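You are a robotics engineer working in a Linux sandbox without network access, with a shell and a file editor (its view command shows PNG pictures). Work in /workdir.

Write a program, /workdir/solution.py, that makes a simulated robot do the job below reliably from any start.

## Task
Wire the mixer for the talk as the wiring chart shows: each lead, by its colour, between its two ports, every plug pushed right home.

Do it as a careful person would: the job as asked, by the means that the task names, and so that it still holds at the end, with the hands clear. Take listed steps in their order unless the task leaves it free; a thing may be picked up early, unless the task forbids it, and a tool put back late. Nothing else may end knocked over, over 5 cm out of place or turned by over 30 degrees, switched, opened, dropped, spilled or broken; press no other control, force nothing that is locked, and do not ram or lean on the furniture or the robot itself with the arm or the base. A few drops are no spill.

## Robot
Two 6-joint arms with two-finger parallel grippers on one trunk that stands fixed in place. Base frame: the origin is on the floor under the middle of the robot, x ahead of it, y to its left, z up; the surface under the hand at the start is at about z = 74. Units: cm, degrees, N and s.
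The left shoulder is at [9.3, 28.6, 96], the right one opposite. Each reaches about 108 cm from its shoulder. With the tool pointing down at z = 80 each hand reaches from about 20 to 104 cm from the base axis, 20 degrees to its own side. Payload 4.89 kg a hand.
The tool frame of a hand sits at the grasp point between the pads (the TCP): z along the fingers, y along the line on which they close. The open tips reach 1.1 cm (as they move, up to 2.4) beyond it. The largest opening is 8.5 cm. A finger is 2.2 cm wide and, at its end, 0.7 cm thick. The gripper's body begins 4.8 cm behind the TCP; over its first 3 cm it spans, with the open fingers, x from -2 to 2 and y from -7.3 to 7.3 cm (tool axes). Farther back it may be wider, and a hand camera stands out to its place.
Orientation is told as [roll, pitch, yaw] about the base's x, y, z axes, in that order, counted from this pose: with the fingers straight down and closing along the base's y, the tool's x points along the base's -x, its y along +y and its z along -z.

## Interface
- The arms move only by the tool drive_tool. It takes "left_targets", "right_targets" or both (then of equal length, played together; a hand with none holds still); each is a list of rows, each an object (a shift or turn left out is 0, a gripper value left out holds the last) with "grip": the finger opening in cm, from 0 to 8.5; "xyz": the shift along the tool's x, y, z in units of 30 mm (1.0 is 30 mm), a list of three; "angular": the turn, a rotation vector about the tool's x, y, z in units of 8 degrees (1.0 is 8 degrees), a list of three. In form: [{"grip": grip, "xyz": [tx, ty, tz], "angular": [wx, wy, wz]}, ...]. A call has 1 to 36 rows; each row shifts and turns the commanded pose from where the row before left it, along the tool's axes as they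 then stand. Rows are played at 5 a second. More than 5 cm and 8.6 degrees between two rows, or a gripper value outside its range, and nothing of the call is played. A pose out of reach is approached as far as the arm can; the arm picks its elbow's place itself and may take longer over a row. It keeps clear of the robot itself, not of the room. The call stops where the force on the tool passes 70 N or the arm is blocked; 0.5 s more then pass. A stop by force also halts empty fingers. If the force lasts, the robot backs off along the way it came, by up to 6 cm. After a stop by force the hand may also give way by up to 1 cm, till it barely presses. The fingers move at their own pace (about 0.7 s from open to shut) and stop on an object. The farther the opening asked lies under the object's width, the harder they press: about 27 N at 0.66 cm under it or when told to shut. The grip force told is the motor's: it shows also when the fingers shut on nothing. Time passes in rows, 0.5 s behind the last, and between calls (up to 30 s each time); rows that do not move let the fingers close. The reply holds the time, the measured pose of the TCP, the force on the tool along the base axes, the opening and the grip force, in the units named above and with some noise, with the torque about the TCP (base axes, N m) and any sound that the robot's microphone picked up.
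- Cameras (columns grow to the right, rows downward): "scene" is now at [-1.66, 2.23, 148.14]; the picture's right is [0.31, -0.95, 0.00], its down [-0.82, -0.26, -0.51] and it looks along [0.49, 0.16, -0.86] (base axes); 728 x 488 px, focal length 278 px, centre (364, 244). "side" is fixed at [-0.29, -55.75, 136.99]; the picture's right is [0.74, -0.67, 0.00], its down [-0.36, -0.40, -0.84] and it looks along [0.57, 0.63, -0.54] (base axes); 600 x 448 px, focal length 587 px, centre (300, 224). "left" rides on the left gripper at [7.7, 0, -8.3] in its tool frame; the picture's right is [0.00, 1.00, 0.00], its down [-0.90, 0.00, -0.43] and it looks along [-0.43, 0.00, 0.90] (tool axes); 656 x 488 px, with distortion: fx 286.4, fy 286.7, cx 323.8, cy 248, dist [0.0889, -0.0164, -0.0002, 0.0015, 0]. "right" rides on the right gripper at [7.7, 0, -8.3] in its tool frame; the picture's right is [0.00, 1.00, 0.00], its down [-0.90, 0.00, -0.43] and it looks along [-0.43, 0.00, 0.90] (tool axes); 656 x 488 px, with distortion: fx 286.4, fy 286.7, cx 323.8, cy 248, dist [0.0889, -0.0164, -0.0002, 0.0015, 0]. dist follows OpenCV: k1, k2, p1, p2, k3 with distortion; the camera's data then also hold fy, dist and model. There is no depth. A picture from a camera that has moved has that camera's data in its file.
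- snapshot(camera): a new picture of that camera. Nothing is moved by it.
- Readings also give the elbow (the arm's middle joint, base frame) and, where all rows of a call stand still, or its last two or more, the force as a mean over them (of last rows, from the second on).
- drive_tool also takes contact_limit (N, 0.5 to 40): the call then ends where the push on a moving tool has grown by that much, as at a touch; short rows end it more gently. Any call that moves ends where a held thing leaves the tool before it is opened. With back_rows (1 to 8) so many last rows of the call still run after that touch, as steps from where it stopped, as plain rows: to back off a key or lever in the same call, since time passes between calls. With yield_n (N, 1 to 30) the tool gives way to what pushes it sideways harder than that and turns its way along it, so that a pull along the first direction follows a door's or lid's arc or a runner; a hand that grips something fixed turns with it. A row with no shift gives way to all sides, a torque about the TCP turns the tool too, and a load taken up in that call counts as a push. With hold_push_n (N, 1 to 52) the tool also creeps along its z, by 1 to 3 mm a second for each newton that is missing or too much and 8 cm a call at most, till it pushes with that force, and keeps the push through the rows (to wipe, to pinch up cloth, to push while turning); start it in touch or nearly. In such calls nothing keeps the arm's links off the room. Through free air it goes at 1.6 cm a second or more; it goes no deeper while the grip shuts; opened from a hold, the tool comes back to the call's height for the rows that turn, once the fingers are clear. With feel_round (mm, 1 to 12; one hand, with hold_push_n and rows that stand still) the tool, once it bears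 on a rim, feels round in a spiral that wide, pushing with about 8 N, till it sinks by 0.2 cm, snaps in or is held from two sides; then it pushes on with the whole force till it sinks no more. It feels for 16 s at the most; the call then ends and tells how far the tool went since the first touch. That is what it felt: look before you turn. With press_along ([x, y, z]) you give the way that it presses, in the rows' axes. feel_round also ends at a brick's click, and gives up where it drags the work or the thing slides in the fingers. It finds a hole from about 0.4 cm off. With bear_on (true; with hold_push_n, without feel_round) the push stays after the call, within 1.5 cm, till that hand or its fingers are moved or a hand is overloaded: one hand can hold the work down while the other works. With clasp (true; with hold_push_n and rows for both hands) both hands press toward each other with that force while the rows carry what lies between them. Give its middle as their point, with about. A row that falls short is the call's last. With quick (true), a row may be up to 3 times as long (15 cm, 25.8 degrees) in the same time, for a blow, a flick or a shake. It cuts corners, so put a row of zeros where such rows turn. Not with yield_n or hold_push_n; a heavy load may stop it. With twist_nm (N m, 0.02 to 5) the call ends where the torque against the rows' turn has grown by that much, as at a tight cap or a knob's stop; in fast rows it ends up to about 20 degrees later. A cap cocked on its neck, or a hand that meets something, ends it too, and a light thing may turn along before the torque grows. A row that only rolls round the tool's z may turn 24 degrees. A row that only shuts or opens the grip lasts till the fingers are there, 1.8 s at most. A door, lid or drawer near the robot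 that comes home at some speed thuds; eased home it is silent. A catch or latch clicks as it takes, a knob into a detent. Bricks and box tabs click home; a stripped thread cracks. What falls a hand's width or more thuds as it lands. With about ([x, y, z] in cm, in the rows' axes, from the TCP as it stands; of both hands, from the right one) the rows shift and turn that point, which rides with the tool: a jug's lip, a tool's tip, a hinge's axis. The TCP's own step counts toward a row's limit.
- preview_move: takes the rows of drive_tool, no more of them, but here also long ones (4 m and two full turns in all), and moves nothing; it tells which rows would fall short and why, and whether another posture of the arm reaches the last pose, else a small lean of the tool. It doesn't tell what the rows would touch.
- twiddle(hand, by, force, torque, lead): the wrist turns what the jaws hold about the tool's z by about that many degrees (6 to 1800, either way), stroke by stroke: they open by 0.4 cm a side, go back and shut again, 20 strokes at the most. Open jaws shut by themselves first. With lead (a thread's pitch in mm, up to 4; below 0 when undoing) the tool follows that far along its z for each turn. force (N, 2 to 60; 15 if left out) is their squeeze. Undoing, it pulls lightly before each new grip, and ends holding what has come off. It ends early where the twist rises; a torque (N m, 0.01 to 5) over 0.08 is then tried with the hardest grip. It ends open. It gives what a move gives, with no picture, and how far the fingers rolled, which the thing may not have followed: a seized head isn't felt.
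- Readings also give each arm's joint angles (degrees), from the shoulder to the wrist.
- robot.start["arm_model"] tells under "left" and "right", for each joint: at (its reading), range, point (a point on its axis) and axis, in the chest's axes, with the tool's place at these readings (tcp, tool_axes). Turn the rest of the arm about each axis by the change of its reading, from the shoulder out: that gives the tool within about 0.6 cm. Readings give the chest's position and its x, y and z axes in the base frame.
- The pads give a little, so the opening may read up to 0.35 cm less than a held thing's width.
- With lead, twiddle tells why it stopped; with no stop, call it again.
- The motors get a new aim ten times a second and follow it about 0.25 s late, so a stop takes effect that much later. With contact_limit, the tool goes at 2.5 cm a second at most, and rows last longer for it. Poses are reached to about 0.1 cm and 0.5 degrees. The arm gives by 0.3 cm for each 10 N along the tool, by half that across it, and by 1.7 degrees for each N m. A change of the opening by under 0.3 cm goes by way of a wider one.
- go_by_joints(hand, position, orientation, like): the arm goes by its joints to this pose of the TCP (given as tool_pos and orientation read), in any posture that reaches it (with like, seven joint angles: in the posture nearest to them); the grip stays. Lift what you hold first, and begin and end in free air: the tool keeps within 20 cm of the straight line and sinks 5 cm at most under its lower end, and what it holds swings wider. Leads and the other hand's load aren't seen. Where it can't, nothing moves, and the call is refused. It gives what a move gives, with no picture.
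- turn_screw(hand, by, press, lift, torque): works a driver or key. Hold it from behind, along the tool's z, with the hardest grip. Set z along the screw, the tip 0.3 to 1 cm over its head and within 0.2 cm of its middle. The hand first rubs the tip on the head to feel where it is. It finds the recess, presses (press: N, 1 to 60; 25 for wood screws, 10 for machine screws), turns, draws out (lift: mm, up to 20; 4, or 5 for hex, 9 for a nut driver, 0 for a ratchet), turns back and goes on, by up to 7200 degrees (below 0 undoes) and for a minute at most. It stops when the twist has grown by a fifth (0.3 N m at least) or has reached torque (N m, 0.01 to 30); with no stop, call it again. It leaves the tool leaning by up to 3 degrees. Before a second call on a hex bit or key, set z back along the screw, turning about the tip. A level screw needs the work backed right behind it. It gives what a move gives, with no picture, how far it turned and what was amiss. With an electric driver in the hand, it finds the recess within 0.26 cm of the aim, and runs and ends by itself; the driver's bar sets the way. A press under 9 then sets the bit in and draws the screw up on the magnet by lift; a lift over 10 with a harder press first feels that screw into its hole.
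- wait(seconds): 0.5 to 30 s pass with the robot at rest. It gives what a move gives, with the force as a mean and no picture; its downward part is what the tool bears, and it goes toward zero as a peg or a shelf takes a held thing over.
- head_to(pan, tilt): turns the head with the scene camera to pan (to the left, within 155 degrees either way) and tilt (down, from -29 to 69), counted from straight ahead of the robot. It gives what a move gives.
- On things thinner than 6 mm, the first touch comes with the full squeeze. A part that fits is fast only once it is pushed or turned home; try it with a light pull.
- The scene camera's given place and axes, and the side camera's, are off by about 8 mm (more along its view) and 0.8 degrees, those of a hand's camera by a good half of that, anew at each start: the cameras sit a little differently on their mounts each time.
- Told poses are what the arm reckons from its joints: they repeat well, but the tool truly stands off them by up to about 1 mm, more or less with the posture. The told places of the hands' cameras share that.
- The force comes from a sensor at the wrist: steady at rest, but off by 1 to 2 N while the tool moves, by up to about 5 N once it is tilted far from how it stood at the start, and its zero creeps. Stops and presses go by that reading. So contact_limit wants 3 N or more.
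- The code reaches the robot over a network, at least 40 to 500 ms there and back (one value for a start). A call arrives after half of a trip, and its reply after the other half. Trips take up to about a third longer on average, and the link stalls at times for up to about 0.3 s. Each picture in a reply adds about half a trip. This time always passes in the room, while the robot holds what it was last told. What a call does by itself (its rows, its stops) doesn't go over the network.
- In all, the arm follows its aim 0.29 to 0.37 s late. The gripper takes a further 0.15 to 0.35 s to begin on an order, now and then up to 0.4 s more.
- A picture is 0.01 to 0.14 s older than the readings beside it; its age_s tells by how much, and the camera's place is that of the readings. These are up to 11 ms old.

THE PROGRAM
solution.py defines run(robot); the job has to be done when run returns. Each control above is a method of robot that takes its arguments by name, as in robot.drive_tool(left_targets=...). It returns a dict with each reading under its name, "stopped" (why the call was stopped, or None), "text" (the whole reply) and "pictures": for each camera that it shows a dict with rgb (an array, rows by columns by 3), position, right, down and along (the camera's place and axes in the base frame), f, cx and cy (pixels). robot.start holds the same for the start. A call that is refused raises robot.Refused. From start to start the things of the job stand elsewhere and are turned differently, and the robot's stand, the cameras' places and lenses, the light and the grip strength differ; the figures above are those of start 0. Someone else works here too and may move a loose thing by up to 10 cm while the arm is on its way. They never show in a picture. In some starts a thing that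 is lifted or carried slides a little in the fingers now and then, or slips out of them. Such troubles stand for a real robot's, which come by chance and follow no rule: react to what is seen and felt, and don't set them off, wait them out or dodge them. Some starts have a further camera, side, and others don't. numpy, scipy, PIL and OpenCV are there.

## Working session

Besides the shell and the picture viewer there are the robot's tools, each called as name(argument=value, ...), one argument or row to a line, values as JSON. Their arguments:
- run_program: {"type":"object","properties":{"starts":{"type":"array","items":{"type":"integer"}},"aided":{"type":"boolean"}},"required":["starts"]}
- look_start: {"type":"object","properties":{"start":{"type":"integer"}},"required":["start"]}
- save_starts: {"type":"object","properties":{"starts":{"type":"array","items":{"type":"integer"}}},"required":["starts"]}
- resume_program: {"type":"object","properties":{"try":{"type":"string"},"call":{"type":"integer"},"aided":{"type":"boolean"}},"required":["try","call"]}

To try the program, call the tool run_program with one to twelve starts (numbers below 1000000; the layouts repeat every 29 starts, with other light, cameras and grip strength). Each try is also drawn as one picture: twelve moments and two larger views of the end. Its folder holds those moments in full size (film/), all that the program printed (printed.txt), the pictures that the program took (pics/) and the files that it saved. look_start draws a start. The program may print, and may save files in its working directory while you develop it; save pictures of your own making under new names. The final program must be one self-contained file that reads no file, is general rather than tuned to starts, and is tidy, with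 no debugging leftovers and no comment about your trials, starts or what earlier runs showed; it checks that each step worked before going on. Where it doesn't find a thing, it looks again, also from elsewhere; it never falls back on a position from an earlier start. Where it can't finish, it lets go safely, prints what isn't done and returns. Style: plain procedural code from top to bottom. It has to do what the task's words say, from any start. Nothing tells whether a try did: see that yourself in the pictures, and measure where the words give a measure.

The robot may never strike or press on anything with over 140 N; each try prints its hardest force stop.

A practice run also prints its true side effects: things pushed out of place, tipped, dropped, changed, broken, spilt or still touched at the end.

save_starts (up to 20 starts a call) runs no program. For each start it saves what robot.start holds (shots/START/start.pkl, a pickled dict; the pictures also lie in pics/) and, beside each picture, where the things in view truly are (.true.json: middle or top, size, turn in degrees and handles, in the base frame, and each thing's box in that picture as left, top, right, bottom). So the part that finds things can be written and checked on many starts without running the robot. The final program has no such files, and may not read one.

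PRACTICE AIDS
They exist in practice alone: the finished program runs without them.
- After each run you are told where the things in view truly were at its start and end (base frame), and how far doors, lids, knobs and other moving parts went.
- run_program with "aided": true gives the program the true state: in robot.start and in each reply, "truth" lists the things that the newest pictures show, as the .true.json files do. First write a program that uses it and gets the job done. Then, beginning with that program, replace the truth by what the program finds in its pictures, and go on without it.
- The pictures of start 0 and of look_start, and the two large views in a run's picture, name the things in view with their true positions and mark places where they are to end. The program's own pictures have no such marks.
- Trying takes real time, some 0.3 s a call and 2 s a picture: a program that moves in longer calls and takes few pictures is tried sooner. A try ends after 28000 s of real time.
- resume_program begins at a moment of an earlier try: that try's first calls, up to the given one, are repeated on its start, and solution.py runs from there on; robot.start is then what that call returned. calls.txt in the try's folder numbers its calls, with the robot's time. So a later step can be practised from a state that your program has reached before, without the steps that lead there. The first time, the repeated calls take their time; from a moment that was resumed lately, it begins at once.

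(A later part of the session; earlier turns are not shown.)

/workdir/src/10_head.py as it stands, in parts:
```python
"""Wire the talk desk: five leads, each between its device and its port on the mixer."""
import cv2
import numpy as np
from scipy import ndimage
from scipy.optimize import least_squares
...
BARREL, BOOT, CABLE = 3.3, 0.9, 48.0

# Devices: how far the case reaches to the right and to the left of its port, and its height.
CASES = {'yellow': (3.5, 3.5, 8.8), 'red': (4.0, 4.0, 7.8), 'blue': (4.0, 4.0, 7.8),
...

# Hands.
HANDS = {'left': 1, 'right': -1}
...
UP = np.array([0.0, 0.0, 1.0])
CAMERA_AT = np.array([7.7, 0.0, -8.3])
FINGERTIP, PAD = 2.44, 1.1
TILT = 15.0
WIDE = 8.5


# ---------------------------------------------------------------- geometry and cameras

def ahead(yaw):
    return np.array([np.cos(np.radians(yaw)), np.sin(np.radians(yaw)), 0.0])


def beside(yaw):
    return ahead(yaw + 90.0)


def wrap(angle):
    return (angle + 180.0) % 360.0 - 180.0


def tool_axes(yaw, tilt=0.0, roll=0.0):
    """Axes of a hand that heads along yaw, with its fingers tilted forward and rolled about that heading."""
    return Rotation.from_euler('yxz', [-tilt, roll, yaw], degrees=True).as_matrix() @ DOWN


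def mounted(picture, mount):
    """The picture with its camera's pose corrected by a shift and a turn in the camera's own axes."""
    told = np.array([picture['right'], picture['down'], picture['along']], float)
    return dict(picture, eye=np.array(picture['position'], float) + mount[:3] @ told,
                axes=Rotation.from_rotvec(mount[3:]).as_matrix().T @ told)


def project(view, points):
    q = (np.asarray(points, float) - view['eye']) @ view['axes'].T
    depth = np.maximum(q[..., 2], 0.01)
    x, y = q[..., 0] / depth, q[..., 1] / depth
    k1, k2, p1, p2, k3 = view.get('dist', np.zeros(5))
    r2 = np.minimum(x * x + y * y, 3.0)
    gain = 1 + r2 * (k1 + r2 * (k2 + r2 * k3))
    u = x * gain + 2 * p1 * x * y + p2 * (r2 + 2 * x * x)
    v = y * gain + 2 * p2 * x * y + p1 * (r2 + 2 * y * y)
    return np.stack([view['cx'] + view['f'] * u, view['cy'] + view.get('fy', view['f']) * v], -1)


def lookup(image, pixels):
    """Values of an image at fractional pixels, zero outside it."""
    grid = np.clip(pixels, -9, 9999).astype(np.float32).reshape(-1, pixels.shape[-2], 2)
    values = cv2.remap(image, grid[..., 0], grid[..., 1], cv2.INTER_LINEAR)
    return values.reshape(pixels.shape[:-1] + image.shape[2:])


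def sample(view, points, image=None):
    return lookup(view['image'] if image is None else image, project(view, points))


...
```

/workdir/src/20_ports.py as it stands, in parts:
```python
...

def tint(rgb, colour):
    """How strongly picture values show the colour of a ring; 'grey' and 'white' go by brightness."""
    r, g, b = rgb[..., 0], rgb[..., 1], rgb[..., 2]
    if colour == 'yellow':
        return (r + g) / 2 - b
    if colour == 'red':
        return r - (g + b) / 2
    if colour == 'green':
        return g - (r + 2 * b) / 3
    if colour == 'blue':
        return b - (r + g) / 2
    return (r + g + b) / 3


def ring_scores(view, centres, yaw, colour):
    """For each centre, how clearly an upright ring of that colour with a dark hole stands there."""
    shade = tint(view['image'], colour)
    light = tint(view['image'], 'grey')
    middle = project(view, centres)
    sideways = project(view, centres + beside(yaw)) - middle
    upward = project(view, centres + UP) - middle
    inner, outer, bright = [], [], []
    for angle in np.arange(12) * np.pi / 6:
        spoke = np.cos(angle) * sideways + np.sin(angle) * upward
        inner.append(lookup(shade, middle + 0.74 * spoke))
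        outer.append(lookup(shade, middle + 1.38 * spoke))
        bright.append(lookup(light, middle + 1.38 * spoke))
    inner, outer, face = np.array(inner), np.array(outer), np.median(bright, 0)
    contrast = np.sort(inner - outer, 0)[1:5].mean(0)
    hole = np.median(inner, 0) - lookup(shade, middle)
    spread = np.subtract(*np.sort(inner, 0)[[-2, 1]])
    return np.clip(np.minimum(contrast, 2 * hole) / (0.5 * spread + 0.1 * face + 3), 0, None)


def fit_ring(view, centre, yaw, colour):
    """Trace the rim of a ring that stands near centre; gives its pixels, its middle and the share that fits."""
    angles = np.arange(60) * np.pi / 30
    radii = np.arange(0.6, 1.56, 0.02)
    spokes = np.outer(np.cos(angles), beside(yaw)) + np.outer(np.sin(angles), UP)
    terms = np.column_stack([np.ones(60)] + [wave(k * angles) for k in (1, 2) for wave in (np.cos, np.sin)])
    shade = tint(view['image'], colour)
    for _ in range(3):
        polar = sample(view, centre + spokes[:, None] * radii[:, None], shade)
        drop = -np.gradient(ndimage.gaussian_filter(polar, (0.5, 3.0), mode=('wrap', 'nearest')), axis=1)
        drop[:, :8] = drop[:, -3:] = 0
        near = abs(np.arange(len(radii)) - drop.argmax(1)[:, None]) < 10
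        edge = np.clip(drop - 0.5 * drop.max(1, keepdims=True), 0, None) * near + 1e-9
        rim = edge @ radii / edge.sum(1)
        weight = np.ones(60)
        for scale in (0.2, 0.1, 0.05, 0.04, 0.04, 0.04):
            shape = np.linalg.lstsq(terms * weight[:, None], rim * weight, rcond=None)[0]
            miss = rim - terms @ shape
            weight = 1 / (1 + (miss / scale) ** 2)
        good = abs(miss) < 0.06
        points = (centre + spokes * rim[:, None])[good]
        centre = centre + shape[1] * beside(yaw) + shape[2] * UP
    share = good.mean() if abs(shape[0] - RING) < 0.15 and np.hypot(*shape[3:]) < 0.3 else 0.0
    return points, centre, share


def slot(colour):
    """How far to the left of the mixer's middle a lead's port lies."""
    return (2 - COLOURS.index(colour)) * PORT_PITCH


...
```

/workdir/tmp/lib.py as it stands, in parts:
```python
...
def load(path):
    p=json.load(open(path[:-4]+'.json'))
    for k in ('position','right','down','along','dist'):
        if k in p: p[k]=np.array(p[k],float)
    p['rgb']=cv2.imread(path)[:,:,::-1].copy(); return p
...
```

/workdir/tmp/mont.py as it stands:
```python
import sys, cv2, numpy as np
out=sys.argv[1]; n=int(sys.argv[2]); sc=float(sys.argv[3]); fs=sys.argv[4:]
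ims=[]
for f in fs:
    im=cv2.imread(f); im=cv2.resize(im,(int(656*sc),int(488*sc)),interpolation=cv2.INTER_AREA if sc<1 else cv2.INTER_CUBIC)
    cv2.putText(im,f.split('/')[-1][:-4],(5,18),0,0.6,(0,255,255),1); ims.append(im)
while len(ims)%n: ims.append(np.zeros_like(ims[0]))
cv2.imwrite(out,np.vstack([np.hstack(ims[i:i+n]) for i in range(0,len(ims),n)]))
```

```bash
cd /workdir && cat tmp/base.py && cat tmp/t2.py && cat tmp/lib.py && cat tmp/t4.py && cat solution.py
```

```text
import numpy as np, cv2, pickle
from scipy.spatial.transform import Rotation as Rot
R0 = np.diag([-1.0, 1.0, -1.0])
S = {}
def frame(yaw, tilt=0.0, roll=0.0):
    return Rot.from_euler('xyz', [roll, -tilt, yaw], degrees=True).as_matrix() @ R0
def pose(h):
    r = S['r']
    return np.array(r[h+'_tool_pos'], float), Rot.from_euler('xyz', r[h+'_orientation'], degrees=True).as_matrix() @ R0
def rows_to(p, R, p1, R1, step=4.0, turn=8.0, grip=None):
    rv = Rot.from_matrix(R.T @ R1).as_rotvec()
    n = int(max(1, np.ceil(np.linalg.norm(p1-p)/step), np.ceil(np.degrees(np.linalg.norm(rv))/turn)))
    out = []
    for i in range(n):
        Ri = R @ Rot.from_rotvec(rv*i/n).as_matrix()
        row = {'xyz': (Ri.T @ (p1-p)/n/3).tolist(), 'angular': (np.degrees(rv)/n/8).tolist()}
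        if grip is not None: row['grip'] = grip
        out.append(row)
    return out
def drive(h, rows, **kw):
    r = S['robot'].drive_tool(**{h+'_targets': rows}, **kw)
    S['r'] = r
    return r
def move(h, p1, R1=None, step=4.0, grip=None, **kw):
    p, R = pose(h)
    if R1 is None: R1 = R
    p1 = np.array(p1, float)
    rows = rows_to(p, R, p1, R1, step, grip=grip)
    for i in range(0, len(rows), 36):
        r = drive(h, rows[i:i+36], **kw)
    q, Q = pose(h)
    print(h, 'to', p1.round(2), 'err', (q-p1).round(2), np.degrees(Rot.from_matrix(Q@R1.T).as_rotvec()).round(2), 'stop', r['stopped'], 'F', r[h+'_ft_force'], 'w', r[h+'_gripper_width'], 't', r['clock'], list(r.get('pictures', {})))
    return r
LOG = []
def snap(cam, name=''):
    r = S['robot'].snapshot(camera=cam)
    pic = r['pictures'][cam]
    LOG.append(dict(cam=cam, name=name, pic=pic, r={k: v for k, v in S['r'].items() if k != 'pictures'}, sr={k: v for k, v in r.items() if k != 'pictures'}))
    pickle.dump(LOG, open('log.pkl', 'wb'))
    return pic
import sys; sys.path.insert(0,'tmp')
from ring import *
D='runs/003_start0/pics/'
k=1968/1932
obs=[('003','amp',(294,268)),('006','amp',(751-644,246)),('010','amp',(294,811-479)),('013','amp',(1191-644,816-479)),('022','amp',(1889-1288,1215-958)),
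('003','cam',(184,269)),('010','cam',(33,818-479)),('013','cam',(934-644,813-479)),
('003','m5',(371,273)),('006','m5',(877-644,253)),('010','m5',(544,820-479)),('015','m5',(1871-1288,676-479)),('019','m5',(1246-644,1209-958)),
('003','m4',(404,272)),('006','m4',(926-644,252)),('008','m4',(1553-1288,335)),
('003','m3',(438,272)),('006','m3',(975-644,251)),('008','m3',(1624-1288,334)),
('003','m2',(472,271)),('006','m2',(1023-644,250)),('003','m1',(505,270)),('006','m1',(1074-644,250)),('003','gu',(582,266)),('006','gu',(1191-644,243))]
yaws=dict(amp=4,gu=9)
O=[]
for n,nm,uv in obs:
    p=load(D+n+'_right.png'); c=onz(p,np.array(uv)*k,78.2)
    c,x,e,f=fit_ring(p,c,yaws.get(nm,0)); O.append((p,nm,project(p,c),c)); print(n,nm,c.round(2),x.round(3),round(e,3),round(f,2))
names=sorted({o[1] for o in O})
def corr(p,x):
    A=axes(p); q=dict(p); q['position']=p['position']+x[:3]@A
    q['right'],q['down'],q['along']=Rot.from_rotvec(x[3:6]).as_matrix().T@A; return q
def res(x):
    return np.concatenate([project(corr(p,x),x[6+3*names.index(nm):][:3])-uv for p,nm,uv,c in O]+[x[:3]/.5*.3,x[3:6]/.01*.3])
x0=np.r_[np.zeros(6),np.concatenate([[o[3] for o in O if o[1]==n][0] for n in names])]
s=least_squares(res,x0,loss='soft_l1',f_scale=.5); print(s.x[:3],np.degrees(s.x[3:6]),np.sqrt(np.mean(s.fun[:-6]**2)))
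print(dict(zip(names,s.x[6:].reshape(-1,3).round(2).tolist()))); print(s.fun.round(2))
C=np.linalg.inv(s.jac.T@s.jac)*.3**2; print(np.sqrt(np.diag(C))[:9])
for p,nm,uv,c in O:
    q=corr(p,s.x); c,x,e,f=fit_ring(q,s.x[6+3*names.index(nm):][:3],yaws.get(nm,0)); print(nm,x.round(3))
import glob, pickle, json, sys, time
for f in sorted(glob.glob('/workdir/src/[1-8]*.py')): exec(compile(open(f).read(), f, 'exec'))
def save(f,im): cv2.imwrite(f,np.ascontiguousarray(im[:,:,::-1]) if im.ndim==3 else im)
def mkview(p, mount=np.zeros(6)):
    v=mounted(p,mount); v['image']=cv2.GaussianBlur(p['rgb'].astype(np.float32),(0,0),0.7); return v
def load(path):
    p=json.load(open(path[:-4]+'.json'))
    for k in ('position','right','down','along','dist'):
        if k in p: p[k]=np.array(p[k],float)
    p['rgb']=cv2.imread(path)[:,:,::-1].copy(); return p
def tile(ims,n):
    ims=list(ims)
    while len(ims)%n: ims.append(np.zeros_like(ims[0]))
    return np.vstack([np.hstack(ims[i:i+n]) for i in range(0,len(ims),n)])
exec(open('tmp/lib.py').read())
for d in sorted(glob.glob('runs/006_*')):
    L=pickle.load(open(d+'/log.pkl','rb'))
    V=[mkview(L[i]['pic']) for i in (0,1,5,6)]
    t=time.time()
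    g=level_grid((38,72),(-62,62),78.2,0.2)
    s,c,y=best_mixer(V,g)
    out=f'{d[-2:]} mix {s:.1f} {c[:2].round(1)} {y:.0f} |'
    for col in COLOURS:
        side=1 if col in('yellow','red','blue') else -1
        g=level_grid((c[0]-15,c[0]+12),sorted((c[1]+side*13,c[1]+side*55)),78.2,0.2)
        s,p,yy=best_ring(V,g,col)
        sc=np.max([ring_scores(v,g,0,col) for v in V],0); sc[np.linalg.norm(g-p,axis=-1)<2]=0
        out+=f' {col[0]} {s:.1f}/{sc.max():.1f} {(p-c)[:2].round(1)}'
    print(out, f'{time.time()-t:.1f}s')
import numpy as np, cv2, pickle
from scipy.spatial.transform import Rotation as Rot
R0 = np.diag([-1.0, 1.0, -1.0])
S = {}
def frame(yaw, tilt=0.0, roll=0.0):
    return Rot.from_euler('xyz', [roll, -tilt, yaw], degrees=True).as_matrix() @ R0
def pose(h):
    r = S['r']
    return np.array(r[h+'_tool_pos'], float), Rot.from_euler('xyz', r[h+'_orientation'], degrees=True).as_matrix() @ R0
def rows_to(p, R, p1, R1, step=4.0, turn=8.0, grip=None):
    rv = Rot.from_matrix(R.T @ R1).as_rotvec()
    n = int(max(1, np.ceil(np.linalg.norm(p1-p)/step), np.ceil(np.degrees(np.linalg.norm(rv))/turn)))
    out = []
    for i in range(n):
        Ri = R @ Rot.from_rotvec(rv*i/n).as_matrix()
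        row = {'xyz': (Ri.T @ (p1-p)/n/3).tolist(), 'angular': (np.degrees(rv)/n/8).tolist()}
        if grip is not None: row['grip'] = grip
        out.append(row)
    return out
def drive(h, rows, **kw):
    r = S['robot'].drive_tool(**{h+'_targets': rows}, **kw)
    S['r'] = r
    return r
def move(h, p1, R1=None, step=4.0, grip=None, **kw):
    p, R = pose(h)
    if R1 is None: R1 = R
    p1 = np.array(p1, float)
    rows = rows_to(p, R, p1, R1, step, grip=grip)
    for i in range(0, len(rows), 36):
        r = drive(h, rows[i:i+36], **kw)
    q, Q = pose(h)
    print(h, 'to', p1.round(2), 'err', (q-p1).round(2), np.degrees(Rot.from_matrix(Q@R1.T).as_rotvec()).round(2), 'stop', r['stopped'], 'F', r[h+'_ft_force'], 'w', r[h+'_gripper_width'], 't', r['clock'], list(r.get('pictures', {})))
    return r
LOG = []
def snap(cam, name=''):
    r = S['robot'].snapshot(camera=cam)
    pic = r['pictures'][cam]
    LOG.append(dict(cam=cam, name=name, pic=pic, r={k: v for k, v in S['r'].items() if k != 'pictures'}, sr={k: v for k, v in r.items() if k != 'pictures'}))
    pickle.dump(LOG, open('log.pkl', 'wb'))
    return pic
def run(robot):
    S['robot'] = robot; S['r'] = robot.start
    T = {}
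    for h, s in (('left', 1), ('right', -1)):
        p, R = pose(h)
        move(h, [p[0], p[1], max(p[2], 107)])
        move(h, [36, s*40, 107])
    for h, s in (('left', 1), ('right', -1)):
        move(h, [36, s*34, 99], frame(0, 30))
        snap(h)
        move(h, [36, s*2, 99], frame(0, 30))
        snap(h)
        move(h, [36, s*22, 103], frame(0, 0))
        snap(h)
        move(h, [36, s*22, 88], frame(0, 0))
        snap(h)
        move(h, [38, s*28, 88], frame(0, 25))
        snap(h)
        move(h, [36, s*45, 105], frame(0, 0))
```

View /workdir/start0/pics/000_scene.png

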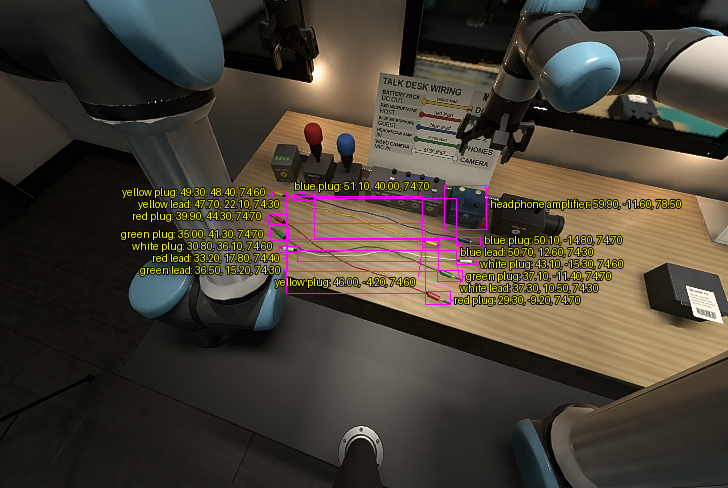

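```bash
cd /workdir && ls runs/006_start30/pics | head -40 && python3 tmp/mont.py tmp/a.png 3 1.0 $(ls runs/006_start30/pics/*.png | tail -10 | head -6) && cat shots/0/pics/*scene.true.json 2>/dev/null | head -c 3000; ls shots/0 shots/0/pics
```

```text
000_left.json
000_left.png
000_right.json
000_right.png
000_scene.json
000_scene.png
000_side.json
000_side.png
007_left.json
007_left.png
009_left.json
009_left.png
012_left.json
012_left.png
014_left.json
014_left.png
016_left.json
016_left.png
020_right.json
020_right.png
022_right.json
022_right.png
025_right.json
025_right.png
027_right.json
027_right.png
029_right.json
029_right.png
{"time_s": 0.0, "things": [{"name": "yellow lead", "centre": [47.7, 22.1, 74.3], "corners": [[46.1, -1.8, 74.6], [46.1, -1.8, 74.6], [49.1, 46.1, 74.6], [49.1, 46.1, 74.6]], "top_z": 74.6, "box": [286, 196, 422, 241]}, {"name": "yellow plug", "centre": [49.3, 48.4, 74.6], "size": [1.1, 1.1, 5.2], "yaw": 172.0, "tilt": 90, "foot_top_z": [74.0, 75.1], "box": [272, 191, 286, 197]}, {"name": "yellow plug", "centre": [46.0, -4.2, 74.6], "size": [1.1, 1.1, 5.2], "yaw": 4.0, "tilt": 90, "foot_top_z": [74.0, 75.1], "box": [422, 240, 439, 247]}, {"name": "red lead", "centre": [33.2, 17.8, 74.4], "corners": [[29.9, -5.8, 74.7], [29.9, -5.8, 74.7], [39.2, 40.9, 74.7], [39.2, 40.9, 74.7]], "top_z": 74.7, "box": [286, 223, 425, 293]}, {"name": "red plug", "centre": [39.9, 44.3, 74.7], "size": [1.4, 1.4, 7.2], "yaw": 26.0, "tilt": 90, "foot_top_z": [74.0, 75.4], "box": [268, 214, 287, 224]}, {"name": "red plug", "centre": [29.3, -9.2, 74.7], "size": [1.4, 1.4, 7.2], "yaw": -175.0, "tilt": 90, "foot_top_z": [74.0, 75.4], "box": [425, 291, 450, 304]}, {"name": "blue lead", "centre": [50.7, 12.6, 74.3], "corners": [[51.1, 36.6, 74.7], [50.2, -11.4, 74.7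], [50.2, -11.4, 74.7], [51.1, 36.6, 74.7]], "top_z": 74.7, "box": [314, 198, 456, 238]}, {"name": "blue plug", "centre": [51.1, 40.0, 74.7], "size": [1.4, 1.4, 7.2], "yaw": -160.0, "tilt": 90, "foot_top_z": [74.0, 75.4], "box": [294, 193, 314, 200]}, {"name": "blue plug", "centre": [50.1, -14.8, 74.7], "size": [1.4, 1.4, 7.2], "yaw": -6.0, "tilt": 90, "foot_top_z": [74.0, 75.4], "box": [456, 237, 480, 245]}, {"name": "green lead", "centre": [36.5, 15.2, 74.3], "corners": [[33.9, 38.1, 74.7], [37.5, -8.0, 74.7], [37.5, -8.0, 74.7], [33.9, 38.1, 74.7]], "top_z": 74.7, "box": [287, 239, 438, 271]}, {"name": "green plug", "centre": [35.0, 41.3, 74.7], "size": [1.4, 1.4, 7.2], "yaw": -34.0, "tilt": 90, "foot_top_z": [74.0, 75.4], "box": [270, 227, 288, 240]}, {"name": "green plug", "centre": [37.1, -11.4, 74.7], "size": [1.4, 1.4, 7.2], "yaw": 167.0, "tilt": 90, "foot_top_z": [74.0, 75.4], "box": [437, 270, 462, 281]}, {"name": "white lead", "centre": [37.3, 10.5, 74.3], "corners": [[31.2, 33.5, 74.6], [42.6, -12.7, 74.6], [42.6, -12.7, 74.6], [31.2, 33.5, 74.6]], "top_z": 74.6, "box": [297, 250, 456, 261]}, {"name": "white plug", "centre": [30.8, 36.1, 74.6], "size": [1.1, 1.1, 5.6], "yaw": -163.0, "tilt": 90, "foot_top_z": [74.0, 75.1], "box": [279, 246, 297, 252]}, {"name": "white plug", "centre": [43.1, -15.3, 74.6], "size": [1.1, 1.1, 5.6], "yaw": -165.0, "tilt": 90, "foot_top_z": [74.0, 75.1], "box": [456, 259, 476, 264]}, {"name": "headphone amplifier", "centre": [59.9, -11.6, 78.5], "size": [10.0, 10.0, 9.1], "yaw": -86.0, "tilt": 0, "foot_top_z": [74.0, 83.1], "box": [444, 185, 486, 229]}]}shots/0:
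pics
start.pkl

shots/0/pics:
000_left.json
000_left.png
000_left.true.json
000_right.json
000_right.png
000_right.true.json
000_scene.json
000_scene.png
000_scene.true.json
000_side.json
000_side.png
000_side.true.json
```

View /workdir/tmp/a.png

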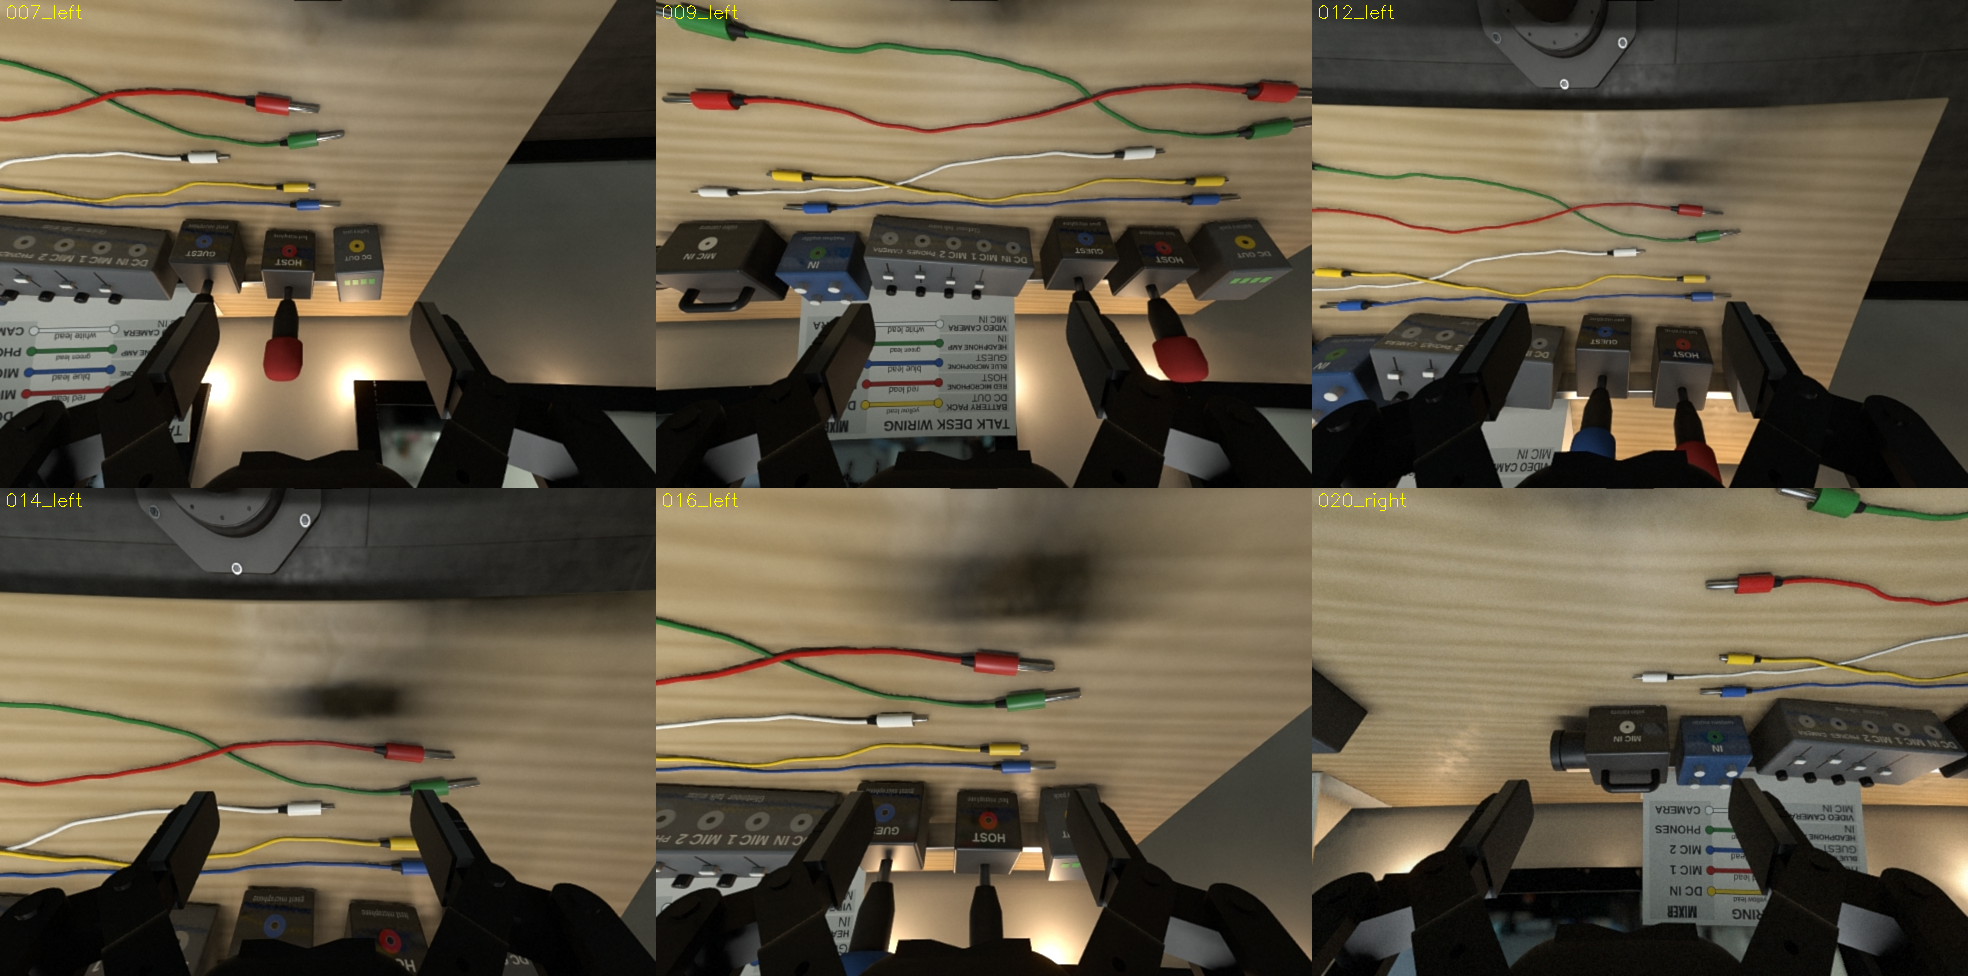

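```bash
cd /workdir && python3 - <<'E'
import json,glob,collections
for s in range(29):
    names=collections.OrderedDict()
    for f in glob.glob(f'shots/{s}/pics/*.true.json'):
        for t in json.load(open(f))['things']:
            if 'plug' not in t['name'] and 'lead' not in t['name']: names[t['name']]=(t['centre'],t.get('size'),t.get('yaw'))
    print(s,dict(names))
E
cat runs/004_start0/printed.txt | tail -22 | cut -c1-260
```

```text
0 {'headphone amplifier': ([59.9, -11.6, 78.5], [10.0, 10.0, 9.1], -86.0)}
1 {'video camera': ([63.4, -37.8, 80.3], [17.5, 10.0, 12.5], -89.0)}
2 {'host microphone': ([63.7, 32.2, 84.6], [8.0, 10.0, 21.2], -97.0)}
3 {'video camera': ([64.8, -34.2, 80.3], [17.5, 10.0, 12.5], -94.0)}
4 {'host microphone': ([56.0, 23.0, 84.6], [8.0, 10.0, 21.2], -90.0)}
5 {'host microphone': ([53.7, 37.0, 84.6], [8.0, 10.0, 21.2], -94.0)}
6 {'guest microphone': ([66.0, 12.0, 84.6], [8.0, 10.0, 21.2], -90.0)}
7 {'guest microphone': ([61.0, 22.3, 84.6], [8.0, 10.0, 21.2], -89.0)}
8 {'headphone amplifier': ([64.9, -16.3, 78.5], [10.0, 10.0, 9.1], -96.0)}
9 {'host microphone': ([57.9, 26.8, 84.6], [8.0, 10.0, 21.2], -92.0)}
10 {'headphone amplifier': ([63.8, -22.4, 78.5], [10.0, 10.0, 9.1], -86.0)}
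11 {'headphone amplifier': ([59.6, -22.0, 78.5], [10.0, 10.0, 9.1], -90.0)}
12 {'guest microphone': ([53.7, 6.8, 84.6], [8.0, 10.0, 21.2], -88.0)}
13 {'guest microphone': ([63.2, 17.2, 84.7], [8.0, 10.0, 21.2], -88.0)}
14 {'host microphone': ([60.4, 32.3, 84.6], [8.0, 10.0, 21.2], -90.0)}
15 {'guest microphone': ([53.4, 23.1, 84.6], [8.0, 10.0, 21.2], -93.0)}
16 {'host microphone': ([57.9, 22.1, 84.6], [8.0, 10.0, 21.2], -93.0)}
17 {'guest microphone': ([66.0, 12.0, 84.6], [8.0, 10.0, 21.2], -90.0)}
18 {'host microphone': ([62.9, 32.8, 84.6], [8.0, 10.0, 21.2], -87.0)}
19 {'video camera': ([64.2, -38.1, 80.3], [17.5, 10.0, 12.5], -91.0)}
20 {'guest microphone': ([55.0, 16.9, 84.6], [8.0, 10.0, 21.2], -76.0)}
21 {'wiring chart': ([75.9, -18.4, 87.3], [42.0, 19.3, 26.5], -90.0)}
22 {'host microphone': ([64.1, 37.5, 84.6], [8.0, 10.0, 21.2], -83.0)}
23 {'guest microphone': ([65.5, 11.0, 84.6], [8.0, 10.0, 21.2], -93.0)}
24 {'video camera': ([54.5, -43.1, 80.3], [17.5, 10.0, 12.5], -95.0)}
25 {'headphone amplifier': ([53.3, -16.6, 78.5], [10.0, 10.0, 9.1], -92.0)}
26 {'host microphone': ([59.0, 28.3, 84.6], [8.0, 10.0, 21.2], -83.0)}
27 {'video camera': ([64.7, -33.8, 80.3], [17.5, 10.0, 12.5], -96.0)}
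28 {'guest microphone': ([61.0, 7.0, 84.6], [8.0, 10.0, 21.2], -90.0)}
-2.00 -2.02 [50.51, -12.24, 80.21] [0.6, -15.1, 4.0] F [-3.3, 3.7, 2.5] T [0.03, -0.15, 0.16] w 1.41 26.9 None []
-1.75 -1.77 [50.76, -12.22, 80.19] [0.5, -15.2, 4.0] F [-3.1, 2.6, 4.1] T [0.07, -0.16, 0.13] w 1.41 26.6 None []
-1.50 -1.53 [51.0, -12.18, 80.16] [0.5, -15.2, 3.9] F [-3.8, 1.2, 4.2] T [0.1, -0.16, 0.1] w 1.41 26.8 None []
-1.25 -1.34 [51.19, -12.18, 80.21] [0.5, -15.2, 3.9] F [-4.5, 1.7, 3.8] T [0.11, -0.2, 0.09] w 1.41 26.9 None []
-1.00 -1.20 [51.33, -12.18, 80.2] [0.5, -15.0, 4.0] F [-8.2, 2.4, 5.1] T [0.09, -0.19, 0.1] w 1.41 27.1 None []
-0.75 -1.11 [51.42, -12.16, 80.19] [0.5, -14.8, 3.9] F [-11.3, 1.4, 5.6] T [0.08, -0.1, 0.08] w 1.41 26.5 None []
-0.50 -0.76 [51.77, -12.17, 80.18] [0.4, -14.6, 3.8] F [-10.2, -0.4, 2.7] T [0.01, -0.01, 0.01] w 1.41 26.5 None []
-0.25 -0.51 [52.02, -12.15, 80.17] [0.4, -14.6, 3.9] F [-9.8, 0.1, 3.1] T [0.06, 0.05, 0.05] w 1.41 26.9 None []
0.00 -0.26 [52.27, -12.15, 80.19] [0.4, -14.6, 3.9] F [-10.7, 0.4, 3.3] T [0.05, -0.07, 0.04] w 1.41 26.5 None []
0.25 -0.07 [52.46, -12.16, 80.18] [0.4, -14.6, 3.9] F [-10.8, 0.1, 4.0] T [0.09, -0.08, 0.04] w 1.41 27.2 None []
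0.50 0.14 [52.67, -12.13, 80.2] [0.4, -14.6, 3.9] F [-10.5, 0.0, 4.0] T [0.06, -0.04, 0.04] w 1.41 26.9 None ['heard: snap']
0.75 0.43 [52.95, -12.09, 80.16] [0.4, -14.3, 3.9] F [-10.6, -0.7, 3.8] T [0.02, 0.18, 0.03] w 1.41 26.8 None []
1.00 0.79 [53.32, -12.11, 80.16] [0.4, -14.5, 3.9] F [-6.4, -0.4, 2.7] T [0.08, 0.15, 0.05] w 1.41 27.0 None []
1.25 0.86 [53.38, -12.05, 80.16] [0.3, -14.3, 3.8] F [-12.8, -1.5, 4.1] T [0.01, 0.11, -0.03] w 1.41 26.7 None []
1.50 0.91 [53.43, -12.01, 80.16] [0.5, -14.1, 3.7] F [-17.0, 0.3, 5.0] T [0.06, 0.26, -0.06] w 1.41 26.5 None []
back 0.91 [53.43, -12.01, 80.16] [0.4, -14.1, 3.8] F [-13.3, 0.4, 4.4] T [0.03, 0.28, -0.04] w 1.41 26.8 None []
back 0.91 [53.43, -12.01, 80.15] [0.5, -14.3, 3.8] F [-7.6, 2.6, 3.1] T [0.04, 0.24, -0.01] w 1.41 26.9 None []
back 0.90 [53.42, -12.01, 80.14] [0.5, -14.5, 3.8] F [-1.0, 2.4, 1.7] T [0.05, 0.21, -0.02] w 1.41 26.8 None []
back 0.84 [53.36, -12.03, 80.13] [0.5, -14.8, 3.9] F [2.8, 3.6, 0.7] T [0.04, 0.13, 0.05] w 1.41 26.9 None []
 [53.38, -12.02, 80.15] [0.7, -15.0, 3.8] F [-0.2, -0.1, -1.0] T [0.01, -0.04, 0.01] w 2.6 0.0 None []
right to [ 51.38 -12.02  86.15] err [-0.13 -0.07 -0.17] [-0.48 -0.13 -0.03] stop None F [0.0, -0.1, -0.6] w 2.6 t 80.0 []
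 [51.25, -12.09, 85.98] [0.2, -15.1, 3.9] F [0.0, -0.1, -0.6] T [0.02, 0.0, 0.02] w 2.6 0.0 None []
```

```bash
cd /workdir && python3 - <<'E'
import re
s=open('src/10_head.py').read()
s=s.replace('''import cv2
import numpy as np
''','''from types import SimpleNamespace

import cv2
import numpy as np
''')
a=s.index('# Devices: how far'); b=s.index('# Hands.')
s=s[:a]+'''# Devices as boxes, counted from the table under the (middle) port: from and to along the way
# in, from and to towards the left, and height.
MICROPHONE = [(0, 10, -4, 4, 7.8), (2.3, 7.7, -2.7, 2.7, 21.2)]
CASES = {'yellow': [(0, 10, -3.5, 3.5, 8.8)], 'red': MICROPHONE, 'blue': MICROPHONE,
         'green': [(0, 10, -5, 5, 7.8), (1.5, 9, -4, 4, 9.1)],
         'white': [(0, 10, -6, 6, 9), (1.5, 8.5, -11.5, 5, 12.5)],
         'mixer': [(0, 12, -12, 12, 7.8), (1.5, 12, -12, 12, 9.5)]}
PORT_HEIGHT, PORT_PITCH, RING = 4.2, 4.5, 1.11

'''+s[b:]
s=s.replace('''CAMERA_AT = np.array([7.7, 0.0, -8.3])
''','''SHOULDER = np.array([9.3, 28.6])
''')
s=s.replace('''WIDE = 8.5
''','''WIDE = 8.5


class Trouble(Exception):
    """A step did not work out."""
''')
open('src/10_head.py','w').write(s)
E
cat > src/15_motion.py <<'E'


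# ---------------------------------------------------------------- moving the hands
# A stance is the place of a hand's grasp point followed by its heading, tilt and roll.

def bearing(hand, place):
    return np.degrees(np.arctan2(place[1] - HANDS[hand] * SHOULDER[1], place[0] - SHOULDER[0]))


def at(hand, place, yaw=0.0, tilt=TILT, roll=0.0):
    """A stance whose heading is counted within the range of that hand's wrist."""
    middle = bearing(hand, place)
    return np.r_[place, middle + wrap(yaw - middle), tilt, roll]


def stance(desk, hand):
    turn = Rotation.from_euler('xyz', desk.reading[hand + '_orientation'], degrees=True)
    pitch, roll, yaw = turn.as_euler('yxz', degrees=True)
    return at(hand, desk.reading[hand + '_tool_pos'], yaw, -pitch, roll)


def shifted(start, shift):
    return start + np.r_[shift, 0.0, 0.0, 0.0]


def steps(route, length, angle=7.0):
    """A route of stances, cut into steps no longer and no wider than given."""
    path = [route[0]]
    for start, goal in zip(route, route[1:]):
        count = max(np.linalg.norm(goal[:3] - start[:3]) / length, np.linalg.norm(goal[3:] - start[3:]) / angle)
        path.extend(np.linspace(start, goal, int(count) + 2)[1:])
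    return path


def rows_along(path):
    rows = []
    for start, goal in zip(path, path[1:]):
        axes = tool_axes(*start[3:])
        turn = Rotation.from_matrix(axes.T @ tool_axes(*goal[3:])).as_rotvec(degrees=True)
        rows.append({'xyz': ((goal[:3] - start[:3]) @ axes / 3).tolist(), 'angular': (turn / 8).tolist()})
    return rows


def drive(desk, hand, rows, **options):
    """Play rows with one hand, as many calls as that takes; tells why it stopped, if it did."""
    for first in range(0, len(rows), 36):
        desk.reading = desk.robot.drive_tool(**{hand + '_targets': rows[first:first + 36]}, **options)
        if desk.reading['stopped']:
            break
    return desk.reading['stopped']


def move(desk, hand, *route, step=4.0, **options):
    return drive(desk, hand, rows_along(steps([stance(desk, hand), *route], step)), **options)


def set_grip(desk, hand, opening):
    drive(desk, hand, [{'grip': opening}, {}])
    return desk.reading[hand + '_gripper_width']


def force(desk, hand):
    return np.array(desk.reading[hand + '_ft_force'], float)


def hand_outline(opening):
    """Points on the outside of a gripper and its camera, in the tool's axes."""
    half, knuckle = opening / 2, 6.15 + 0.18 * opening
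    z = np.array([-10.5, -7.8, -6.8, -2.2, 1.7, 1.8, FINGERTIP])
    x = np.array([3.0, 1.9, 1.9, 1.9, PAD, PAD, PAD])
    y = np.array([3.75, knuckle, knuckle, half + 2.8, half + 1.25, half + 0.7, half + 0.7])
    points = [(a * np.interp(level, z, x), b * np.interp(level, z, y), level)
              for level in np.r_[z, np.arange(-10, 2, 0.6)] for a in (-1, 0, 1) for b in (-1, 0, 1) if a or b]
    points += [(3.9 * np.cos(angle), 3.9 * np.sin(angle), level)
               for angle in np.arange(12) * np.pi / 6 for level in np.arange(-22, -10, 1.9)]
    points += [(a, b, level) for a in (6.5, 9.9) for b in (-1.6, 1.6) for level in (-12, -8)]
    points += [(-5.6, b, level) for b in (-2, 0, 2) for level in (-12.2, -8.6)]
    return np.array(points)


def room_around(desk, points):
    """How far points lie from the nearest device or seated plug; below zero inside one."""
    room = np.full(points.shape[:-1], np.inf)
    for name, port in desk.ports.items():
        boxes = [(box[0], box[2], 0.0, box[1], box[3], box[4]) for box in CASES[name]]
        for colour, device in desk.seated:
            if device == name:
                side = slot(colour) if name == 'mixer' else 0.0
                boxes.append((-BARREL - BOOT, side - 0.7, PORT_HEIGHT - 0.7, 0, side + 0.7, PORT_HEIGHT + 0.7))
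        local = (points - port.centre + PORT_HEIGHT * UP) @ np.array([ahead(port.yaw), beside(port.yaw), UP]).T
        for box in np.array(boxes):
            outside = np.maximum(box[:3] - local, local - box[3:])
            room = np.minimum(room, np.linalg.norm(np.maximum(outside, 0), axis=-1) + np.minimum(outside.max(-1), 0))
    return room


def clearance(desk, route, opening):
    """The least room that a gripper has along a route."""
    outline = hand_outline(opening)
    points = [step[:3] + outline @ tool_axes(*step[3:]).T for step in steps(route, 1.0)]
    return room_around(desk, np.array(points)).min()


def travel(desk, hand, goal, opening=None):
    """Take an empty hand to a stance above the table, over whatever stands in the way."""
    if desk.hand not in (None, hand):
        park(desk)
    desk.hand = hand
    start = stance(desk, hand)
    width = max(desk.reading[hand + '_gripper_width'], opening or 0.0)
    needed = min(2.0, clearance(desk, [start], width) - 0.1, clearance(desk, [goal], width) - 0.1)
    for height in desk.table + np.array([11.0, 17.0, 26.0, 33.0]):
        route = [start] + [shifted(end, max(height - end[2], 0.0) * UP) for end in (start, goal)] + [goal]
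        if clearance(desk, route, width) >= needed:
            break
    rows = rows_along(steps(route, 4.5))
    if opening is not None:
        rows[-1]['grip'] = opening
    if drive(desk, hand, rows) or np.linalg.norm(stance(desk, hand)[:3] - goal[:3]) > 2.0:
        raise Trouble(f'the {hand} hand did not get to {goal[:3].round().tolist()}')


def park(desk):
    """Take the working hand out to its side."""
    hand = desk.hand
    travel(desk, hand, at(hand, [30.0, 58.0 * HANDS[hand], desk.table + 31], tilt=0.0))
    desk.hand = None


def look(desk, hand):
    """A new picture of a hand's camera."""
    picture = desk.robot.snapshot(camera=hand)['pictures'][hand]
    image = cv2.GaussianBlur(picture['rgb'].astype(np.float32), (0, 0), 0.7)
    return mounted(dict(picture, image=image), desk.mounts[hand])
E
python3 - <<'E'
s=open('/workdir/src/20_ports.py').read()
a=s.index('def tint'); b=s.index('def ring_scores')
s=s[:a]+'''def tint(rgb, colour):
    """How strongly picture values show the colour of a ring; the mixer's grey rings count as white."""
    r, g, b = rgb[..., 0], rgb[..., 1], rgb[..., 2]
    if colour == 'yellow':
        return np.minimum(r, g) - b
    if colour == 'red':
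        return r - 1.5 * g
    if colour == 'green':
        return g - np.maximum(r, b)
    if colour == 'blue':
        return b - np.maximum(r, g)
    return (r + g + 2 * b) / 4


'''+s[b:]
s=s.replace("'grey'","'white'")
a=s.index('def fit_ring'); b=s.index('def slot')
s=s[:a]+'''def trace_ring(view, centre, yaw, colour):
    """Trace the rim of a ring that stands near centre: the pixels of its rim and middle, or None."""
    angles = np.arange(60) * np.pi / 30
    radii = np.arange(0.6, 1.56, 0.02)
    spokes = np.outer(np.cos(angles), beside(yaw)) + np.outer(np.sin(angles), UP)
    terms = np.column_stack([np.ones(60)] + [wave(k * angles) for k in (1, 2) for wave in (np.cos, np.sin)])
    shade = tint(view['image'], colour)
    for _ in range(3):
        polar = sample(view, centre + spokes[:, None] * radii[:, None], shade)
        drop = -np.gradient(ndimage.gaussian_filter(polar, (0.5, 3.0), mode=('wrap', 'nearest')), axis=1)
        drop[:, :8] = drop[:, -3:] = 0
        near = abs(np.arange(len(radii)) - drop.argmax(1)[:, None]) < 10
        edge = np.clip(drop - 0.5 * drop.max(1, keepdims=True), 0, None) * near + 1e-9
        rim = edge @ radii / edge.sum(1)
        weight = np.ones(60)
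        for scale in (0.2, 0.1, 0.05, 0.04, 0.04, 0.04):
            shape = np.linalg.lstsq(terms * weight[:, None], rim * weight, rcond=None)[0]
            miss = rim - terms @ shape
            weight = 1 / (1 + (miss / scale) ** 2)
        good = abs(miss) < 0.07
        points = (centre + spokes * rim[:, None])[good]
        centre = centre + shape[1] * beside(yaw) + shape[2] * UP
    if good.mean() < 0.75 or abs(shape[0] - RING) > 0.17 or np.hypot(*shape[3:]) > 0.3:
        return None
    return SimpleNamespace(view=view, rim=project(view, points), middle=project(view, centre))


def sight_ring(view, guess, yaw, colour, reach):
    """Look for a ring within reach of where it is thought to be, and trace it."""
    offsets = np.arange(-reach, reach + 0.01, 0.1)
    grid = guess + offsets[:, None, None] * UP + offsets[None, :, None] * beside(yaw)
    scores = ring_scores(view, grid, yaw, colour)
    if scores.max() < 0.8:
        return None
    return trace_ring(view, grid[np.unravel_index(scores.argmax(), scores.shape)], yaw, colour)


def ring_heading(sightings, centre):
    """The heading of the upright face in which the traced rims come out round."""
    yaws, costs = np.arange(-60, 60, 0.25), 0.0
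    for seen in sightings:
        eye, lines = seen.view['eye'], rays(seen.view, seen.rim)
        misses = []
        for yaw in yaws:
            points = eye - centre + lines * ((centre - eye) @ ahead(yaw) / (lines @ ahead(yaw)))[:, None]
            flat = np.column_stack([points @ beside(yaw), points[:, 2]])
            circle = np.linalg.lstsq(np.c_[2 * flat, np.ones(len(flat))], (flat ** 2).sum(1), rcond=None)[0]
            radii = np.linalg.norm(flat - circle[:2], axis=1)
            misses.append(radii.var() / radii.mean() ** 2)
        costs = costs + np.array(misses) / (min(misses) + 1e-5)
    return yaws[costs.argmin()]


'''+s[b:]
open('/workdir/src/20_ports.py','w').write(s)
s=open('/workdir/src/10_head.py').read()
s=s.replace('''def lookup(''','''def rays(view, pixels):
    """Directions in which pixels look."""
    lens = np.array([[view['f'], 0, view['cx']], [0, view['fy'], view['cy']], [0, 0, 1]], float)
    flat = cv2.undistortPoints(np.reshape(pixels, (-1, 1, 2)), lens, np.array(view['dist'], float))[:, 0]
    return np.c_[flat, np.ones(len(flat))] @ view['axes']


def on_level(view, pixel, z):
    line = rays(view, pixel)[0]
    return view['eye'] + line * (z - view['eye'][2]) / line[2]


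def lookup(''')
s=s.replace("view.get('dist', np.zeros(5))","view['dist']").replace("view.get('fy', view['f'])","view['fy']")
open('/workdir/src/10_head.py','w').write(s)
E
python3 - <<'E'
import pickle,glob
import numpy as np
for s in range(29):
    st=pickle.load(open(f'/workdir/shots/{s}/start.pkl','rb'))
    print(s,st['left_tool_pos'],st['right_tool_pos'],st['left_orientation'],st['right_orientation'],st['chest position'], 'dist' in st['pictures']['left'], 'fy' in st['pictures']['right'])
print(st.keys()); print(st['arm_model']['left'])
E
```

```text
0 [67.45, 43.57, 107.5] [55.32, -9.03, 102.42] [0.0, 0.0, 0.0] [0.0, 0.0, 0.0] [0.0, -0.01, 96.0] True True
1 [52.91, 18.39, 110.17] [55.07, -27.57, 105.4] [0.0, 0.0, 0.0] [0.0, 0.0, 0.0] [0.0, -0.01, 96.01] True True
2 [70.92, 32.01, 103.38] [66.68, -27.11, 105.53] [0.0, 0.0, 0.0] [0.0, -0.1, 0.0] [-0.02, -0.01, 96.01] True True
3 [51.15, 23.06, 111.64] [62.8, -23.23, 105.03] [0.0, -0.1, 0.1] [0.1, -0.1, 0.0] [-0.01, 0.01, 96.0] True True
4 [63.05, 20.32, 104.23] [60.39, -35.78, 109.42] [0.0, 0.0, 0.0] [0.0, 0.0, 0.0] [0.02, -0.0, 96.02] True True
5 [58.32, 43.01, 103.11] [55.61, -7.3, 101.87] [0.0, 0.0, 0.0] [-0.1, -0.1, 0.0] [-0.01, -0.01, 96.01] True True
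6 [54.62, 12.35, 111.35] [54.39, -29.84, 109.97] [0.0, 0.0, -0.1] [0.0, 0.0, 0.0] [-0.0, -0.01, 96.01] True True
7 [56.74, 24.74, 106.94] [51.59, -21.99, 110.66] [0.0, 0.0, 0.1] [0.0, 0.0, 0.0] [-0.0, -0.0, 95.99] True True
8 [47.57, 29.63, 110.93] [63.29, -19.32, 105.09] [0.0, 0.0, 0.0] [0.0, 0.0, 0.0] [-0.0, -0.0, 96.01] True True
9 [63.59, 25.15, 108.83] [55.6, -25.01, 108.17] [0.0, 0.0, 0.0] [0.0, 0.2, -0.2] [-0.01, 0.01, 96.02] True True
10 [51.75, 21.57, 110.68] [61.1, -23.08, 110.05] [-0.1, 0.1, 0.0] [0.0, 0.0, 0.0] [-0.02, 0.01, 95.99] True True
11 [53.05, 17.93, 111.99] [59.9, -23.41, 104.27] [-0.1, 0.0, 0.0] [-0.1, 0.0, 0.0] [0.01, 0.01, 96.01] True True
12 [56.0, 2.15, 106.65] [57.55, -55.17, 106.94] [0.0, 0.0, 0.0] [0.0, -0.1, 0.1] [-0.02, -0.02, 96.01] True True
13 [55.36, 22.46, 108.79] [64.29, -24.3, 108.01] [0.0, 0.0, 0.0] [0.0, 0.0, 0.0] [0.0, 0.0, 95.98] True True
14 [60.93, 32.71, 107.07] [62.1, -14.44, 107.3] [0.0, 0.0, 0.0] [0.0, 0.0, 0.0] [0.0, 0.0, 95.99] True True
15 [57.63, 25.09, 102.15] [53.8, -15.62, 107.13] [0.0, 0.0, 0.0] [0.0, 0.0, 0.0] [-0.0, 0.01, 95.99] True True
16 [64.07, 22.01, 101.55] [57.12, -36.09, 104.19] [-0.1, 0.1, -0.1] [0.0, 0.0, 0.0] [0.0, 0.0, 96.0] True True
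17 [55.0, 10.93, 108.53] [50.74, -31.52, 105.07] [0.0, 0.0, 0.1] [0.0, 0.0, 0.0] [0.02, -0.0, 96.01] True True
18 [54.84, 30.22, 106.89] [59.07, -17.16, 110.93] [0.0, 0.0, 0.0] [-0.1, 0.1, 0.0] [-0.01, 0.0, 96.0] True True
19 [68.18, 30.12, 106.4] [64.03, -32.07, 101.45] [0.0, 0.0, 0.0] [0.0, -0.1, 0.0] [0.01, 0.01, 96.01] True True
20 [52.05, 20.82, 106.3] [50.03, -25.38, 111.01] [0.0, 0.0, 0.0] [0.0, 0.0, 0.0] [-0.01, -0.0, 96.01] True True
21 [51.43, 22.14, 111.03] [63.95, -25.3, 109.32] [0.1, 0.0, 0.0] [0.1, 0.0, -0.1] [-0.0, 0.0, 95.99] True True
22 [55.79, 40.62, 102.6] [54.8, -11.78, 103.41] [0.0, 0.0, 0.0] [0.0, 0.0, 0.0] [0.0, 0.0, 95.99] True True
23 [55.09, 10.25, 103.86] [58.73, -42.68, 107.35] [0.0, -0.1, 0.0] [0.0, -0.1, 0.0] [-0.0, -0.0, 95.99] True True
24 [55.46, 7.98, 109.35] [61.18, -40.81, 101.65] [0.0, 0.0, 0.0] [0.0, 0.0, 0.0] [0.0, -0.0, 96.0] True True
25 [61.12, 29.08, 109.19] [53.89, -15.43, 104.04] [0.0, 0.0, 0.0] [0.0, 0.0, 0.0] [0.01, -0.02, 96.0] True True
26 [66.18, 31.0, 103.21] [51.19, -22.82, 102.56] [0.0, 0.0, 0.0] [0.0, 0.0, 0.0] [-0.0, -0.01, 95.99] True True
27 [51.87, 21.07, 108.23] [65.37, -28.1, 105.85] [0.0, 0.0, 0.0] [0.0, 0.1, 0.0] [-0.01, -0.02, 96.01] True True
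28 [55.83, 5.24, 102.99] [62.95, -48.05, 104.68] [-0.1, 0.0, 0.0] [0.0, -0.1, 0.0] [-0.01, -0.01, 96.0] True True
dict_keys(['stopped', 'text', 'clock', 'left_tool_pos', 'left_orientation', 'left_ft_force', 'left_wrist_torque', 'left_gripper_width', 'left_grasp_force', 'left_joint angles', 'left_elbow', 'right_tool_pos', 'right_orientation', 'right_ft_force', 'right_wrist_torque', 'right_gripper_width', 'right_grasp_force', 'right_joint angles', 'right_elbow', 'chest position', 'chest axes', 'head pan, tilt', 'pictures', 'arm_model'])
{'at': [23.9, 16.95, 0.0, 87.04, 104.05, 89.92, 23.9], 'range': [[-170.0, 170.0], [-95.0, 112.0], [0.0, 0.0], [2.0, 164.0], [-66.0, 273.0], [-170.0, 170.0], [-175.0, 175.0]], 'point': [[6.0, 42.0, 0.0], [0.41, 29.38, 0.0], [0.41, 29.38, 0.0], [17.04, 36.34, 40.65], [51.82, 20.93, 31.18], [46.67, 9.32, 31.18], [55.82, 5.25, 21.19]], 'axis': [[0.0, 0.0, -1.0], [0.4052, 0.9142, 0.0], [0.0, 0.0, 0.0], [0.4052, 0.9142, 0.0], [-0.4052, -0.9142, 0.0], [0.9142, -0.4052, 0.001], [-0.0004, 0.0017, 1.0]], 'slides': [False, False, False, False, False, False, False], 'tcp': [55.82, 5.22, 6.98], 'tool_axes': [[-1.0, 0.0, -0.0004], [0.0, 1.0, -0.0017], [0.0004, -0.0017, -1.0]]}
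```

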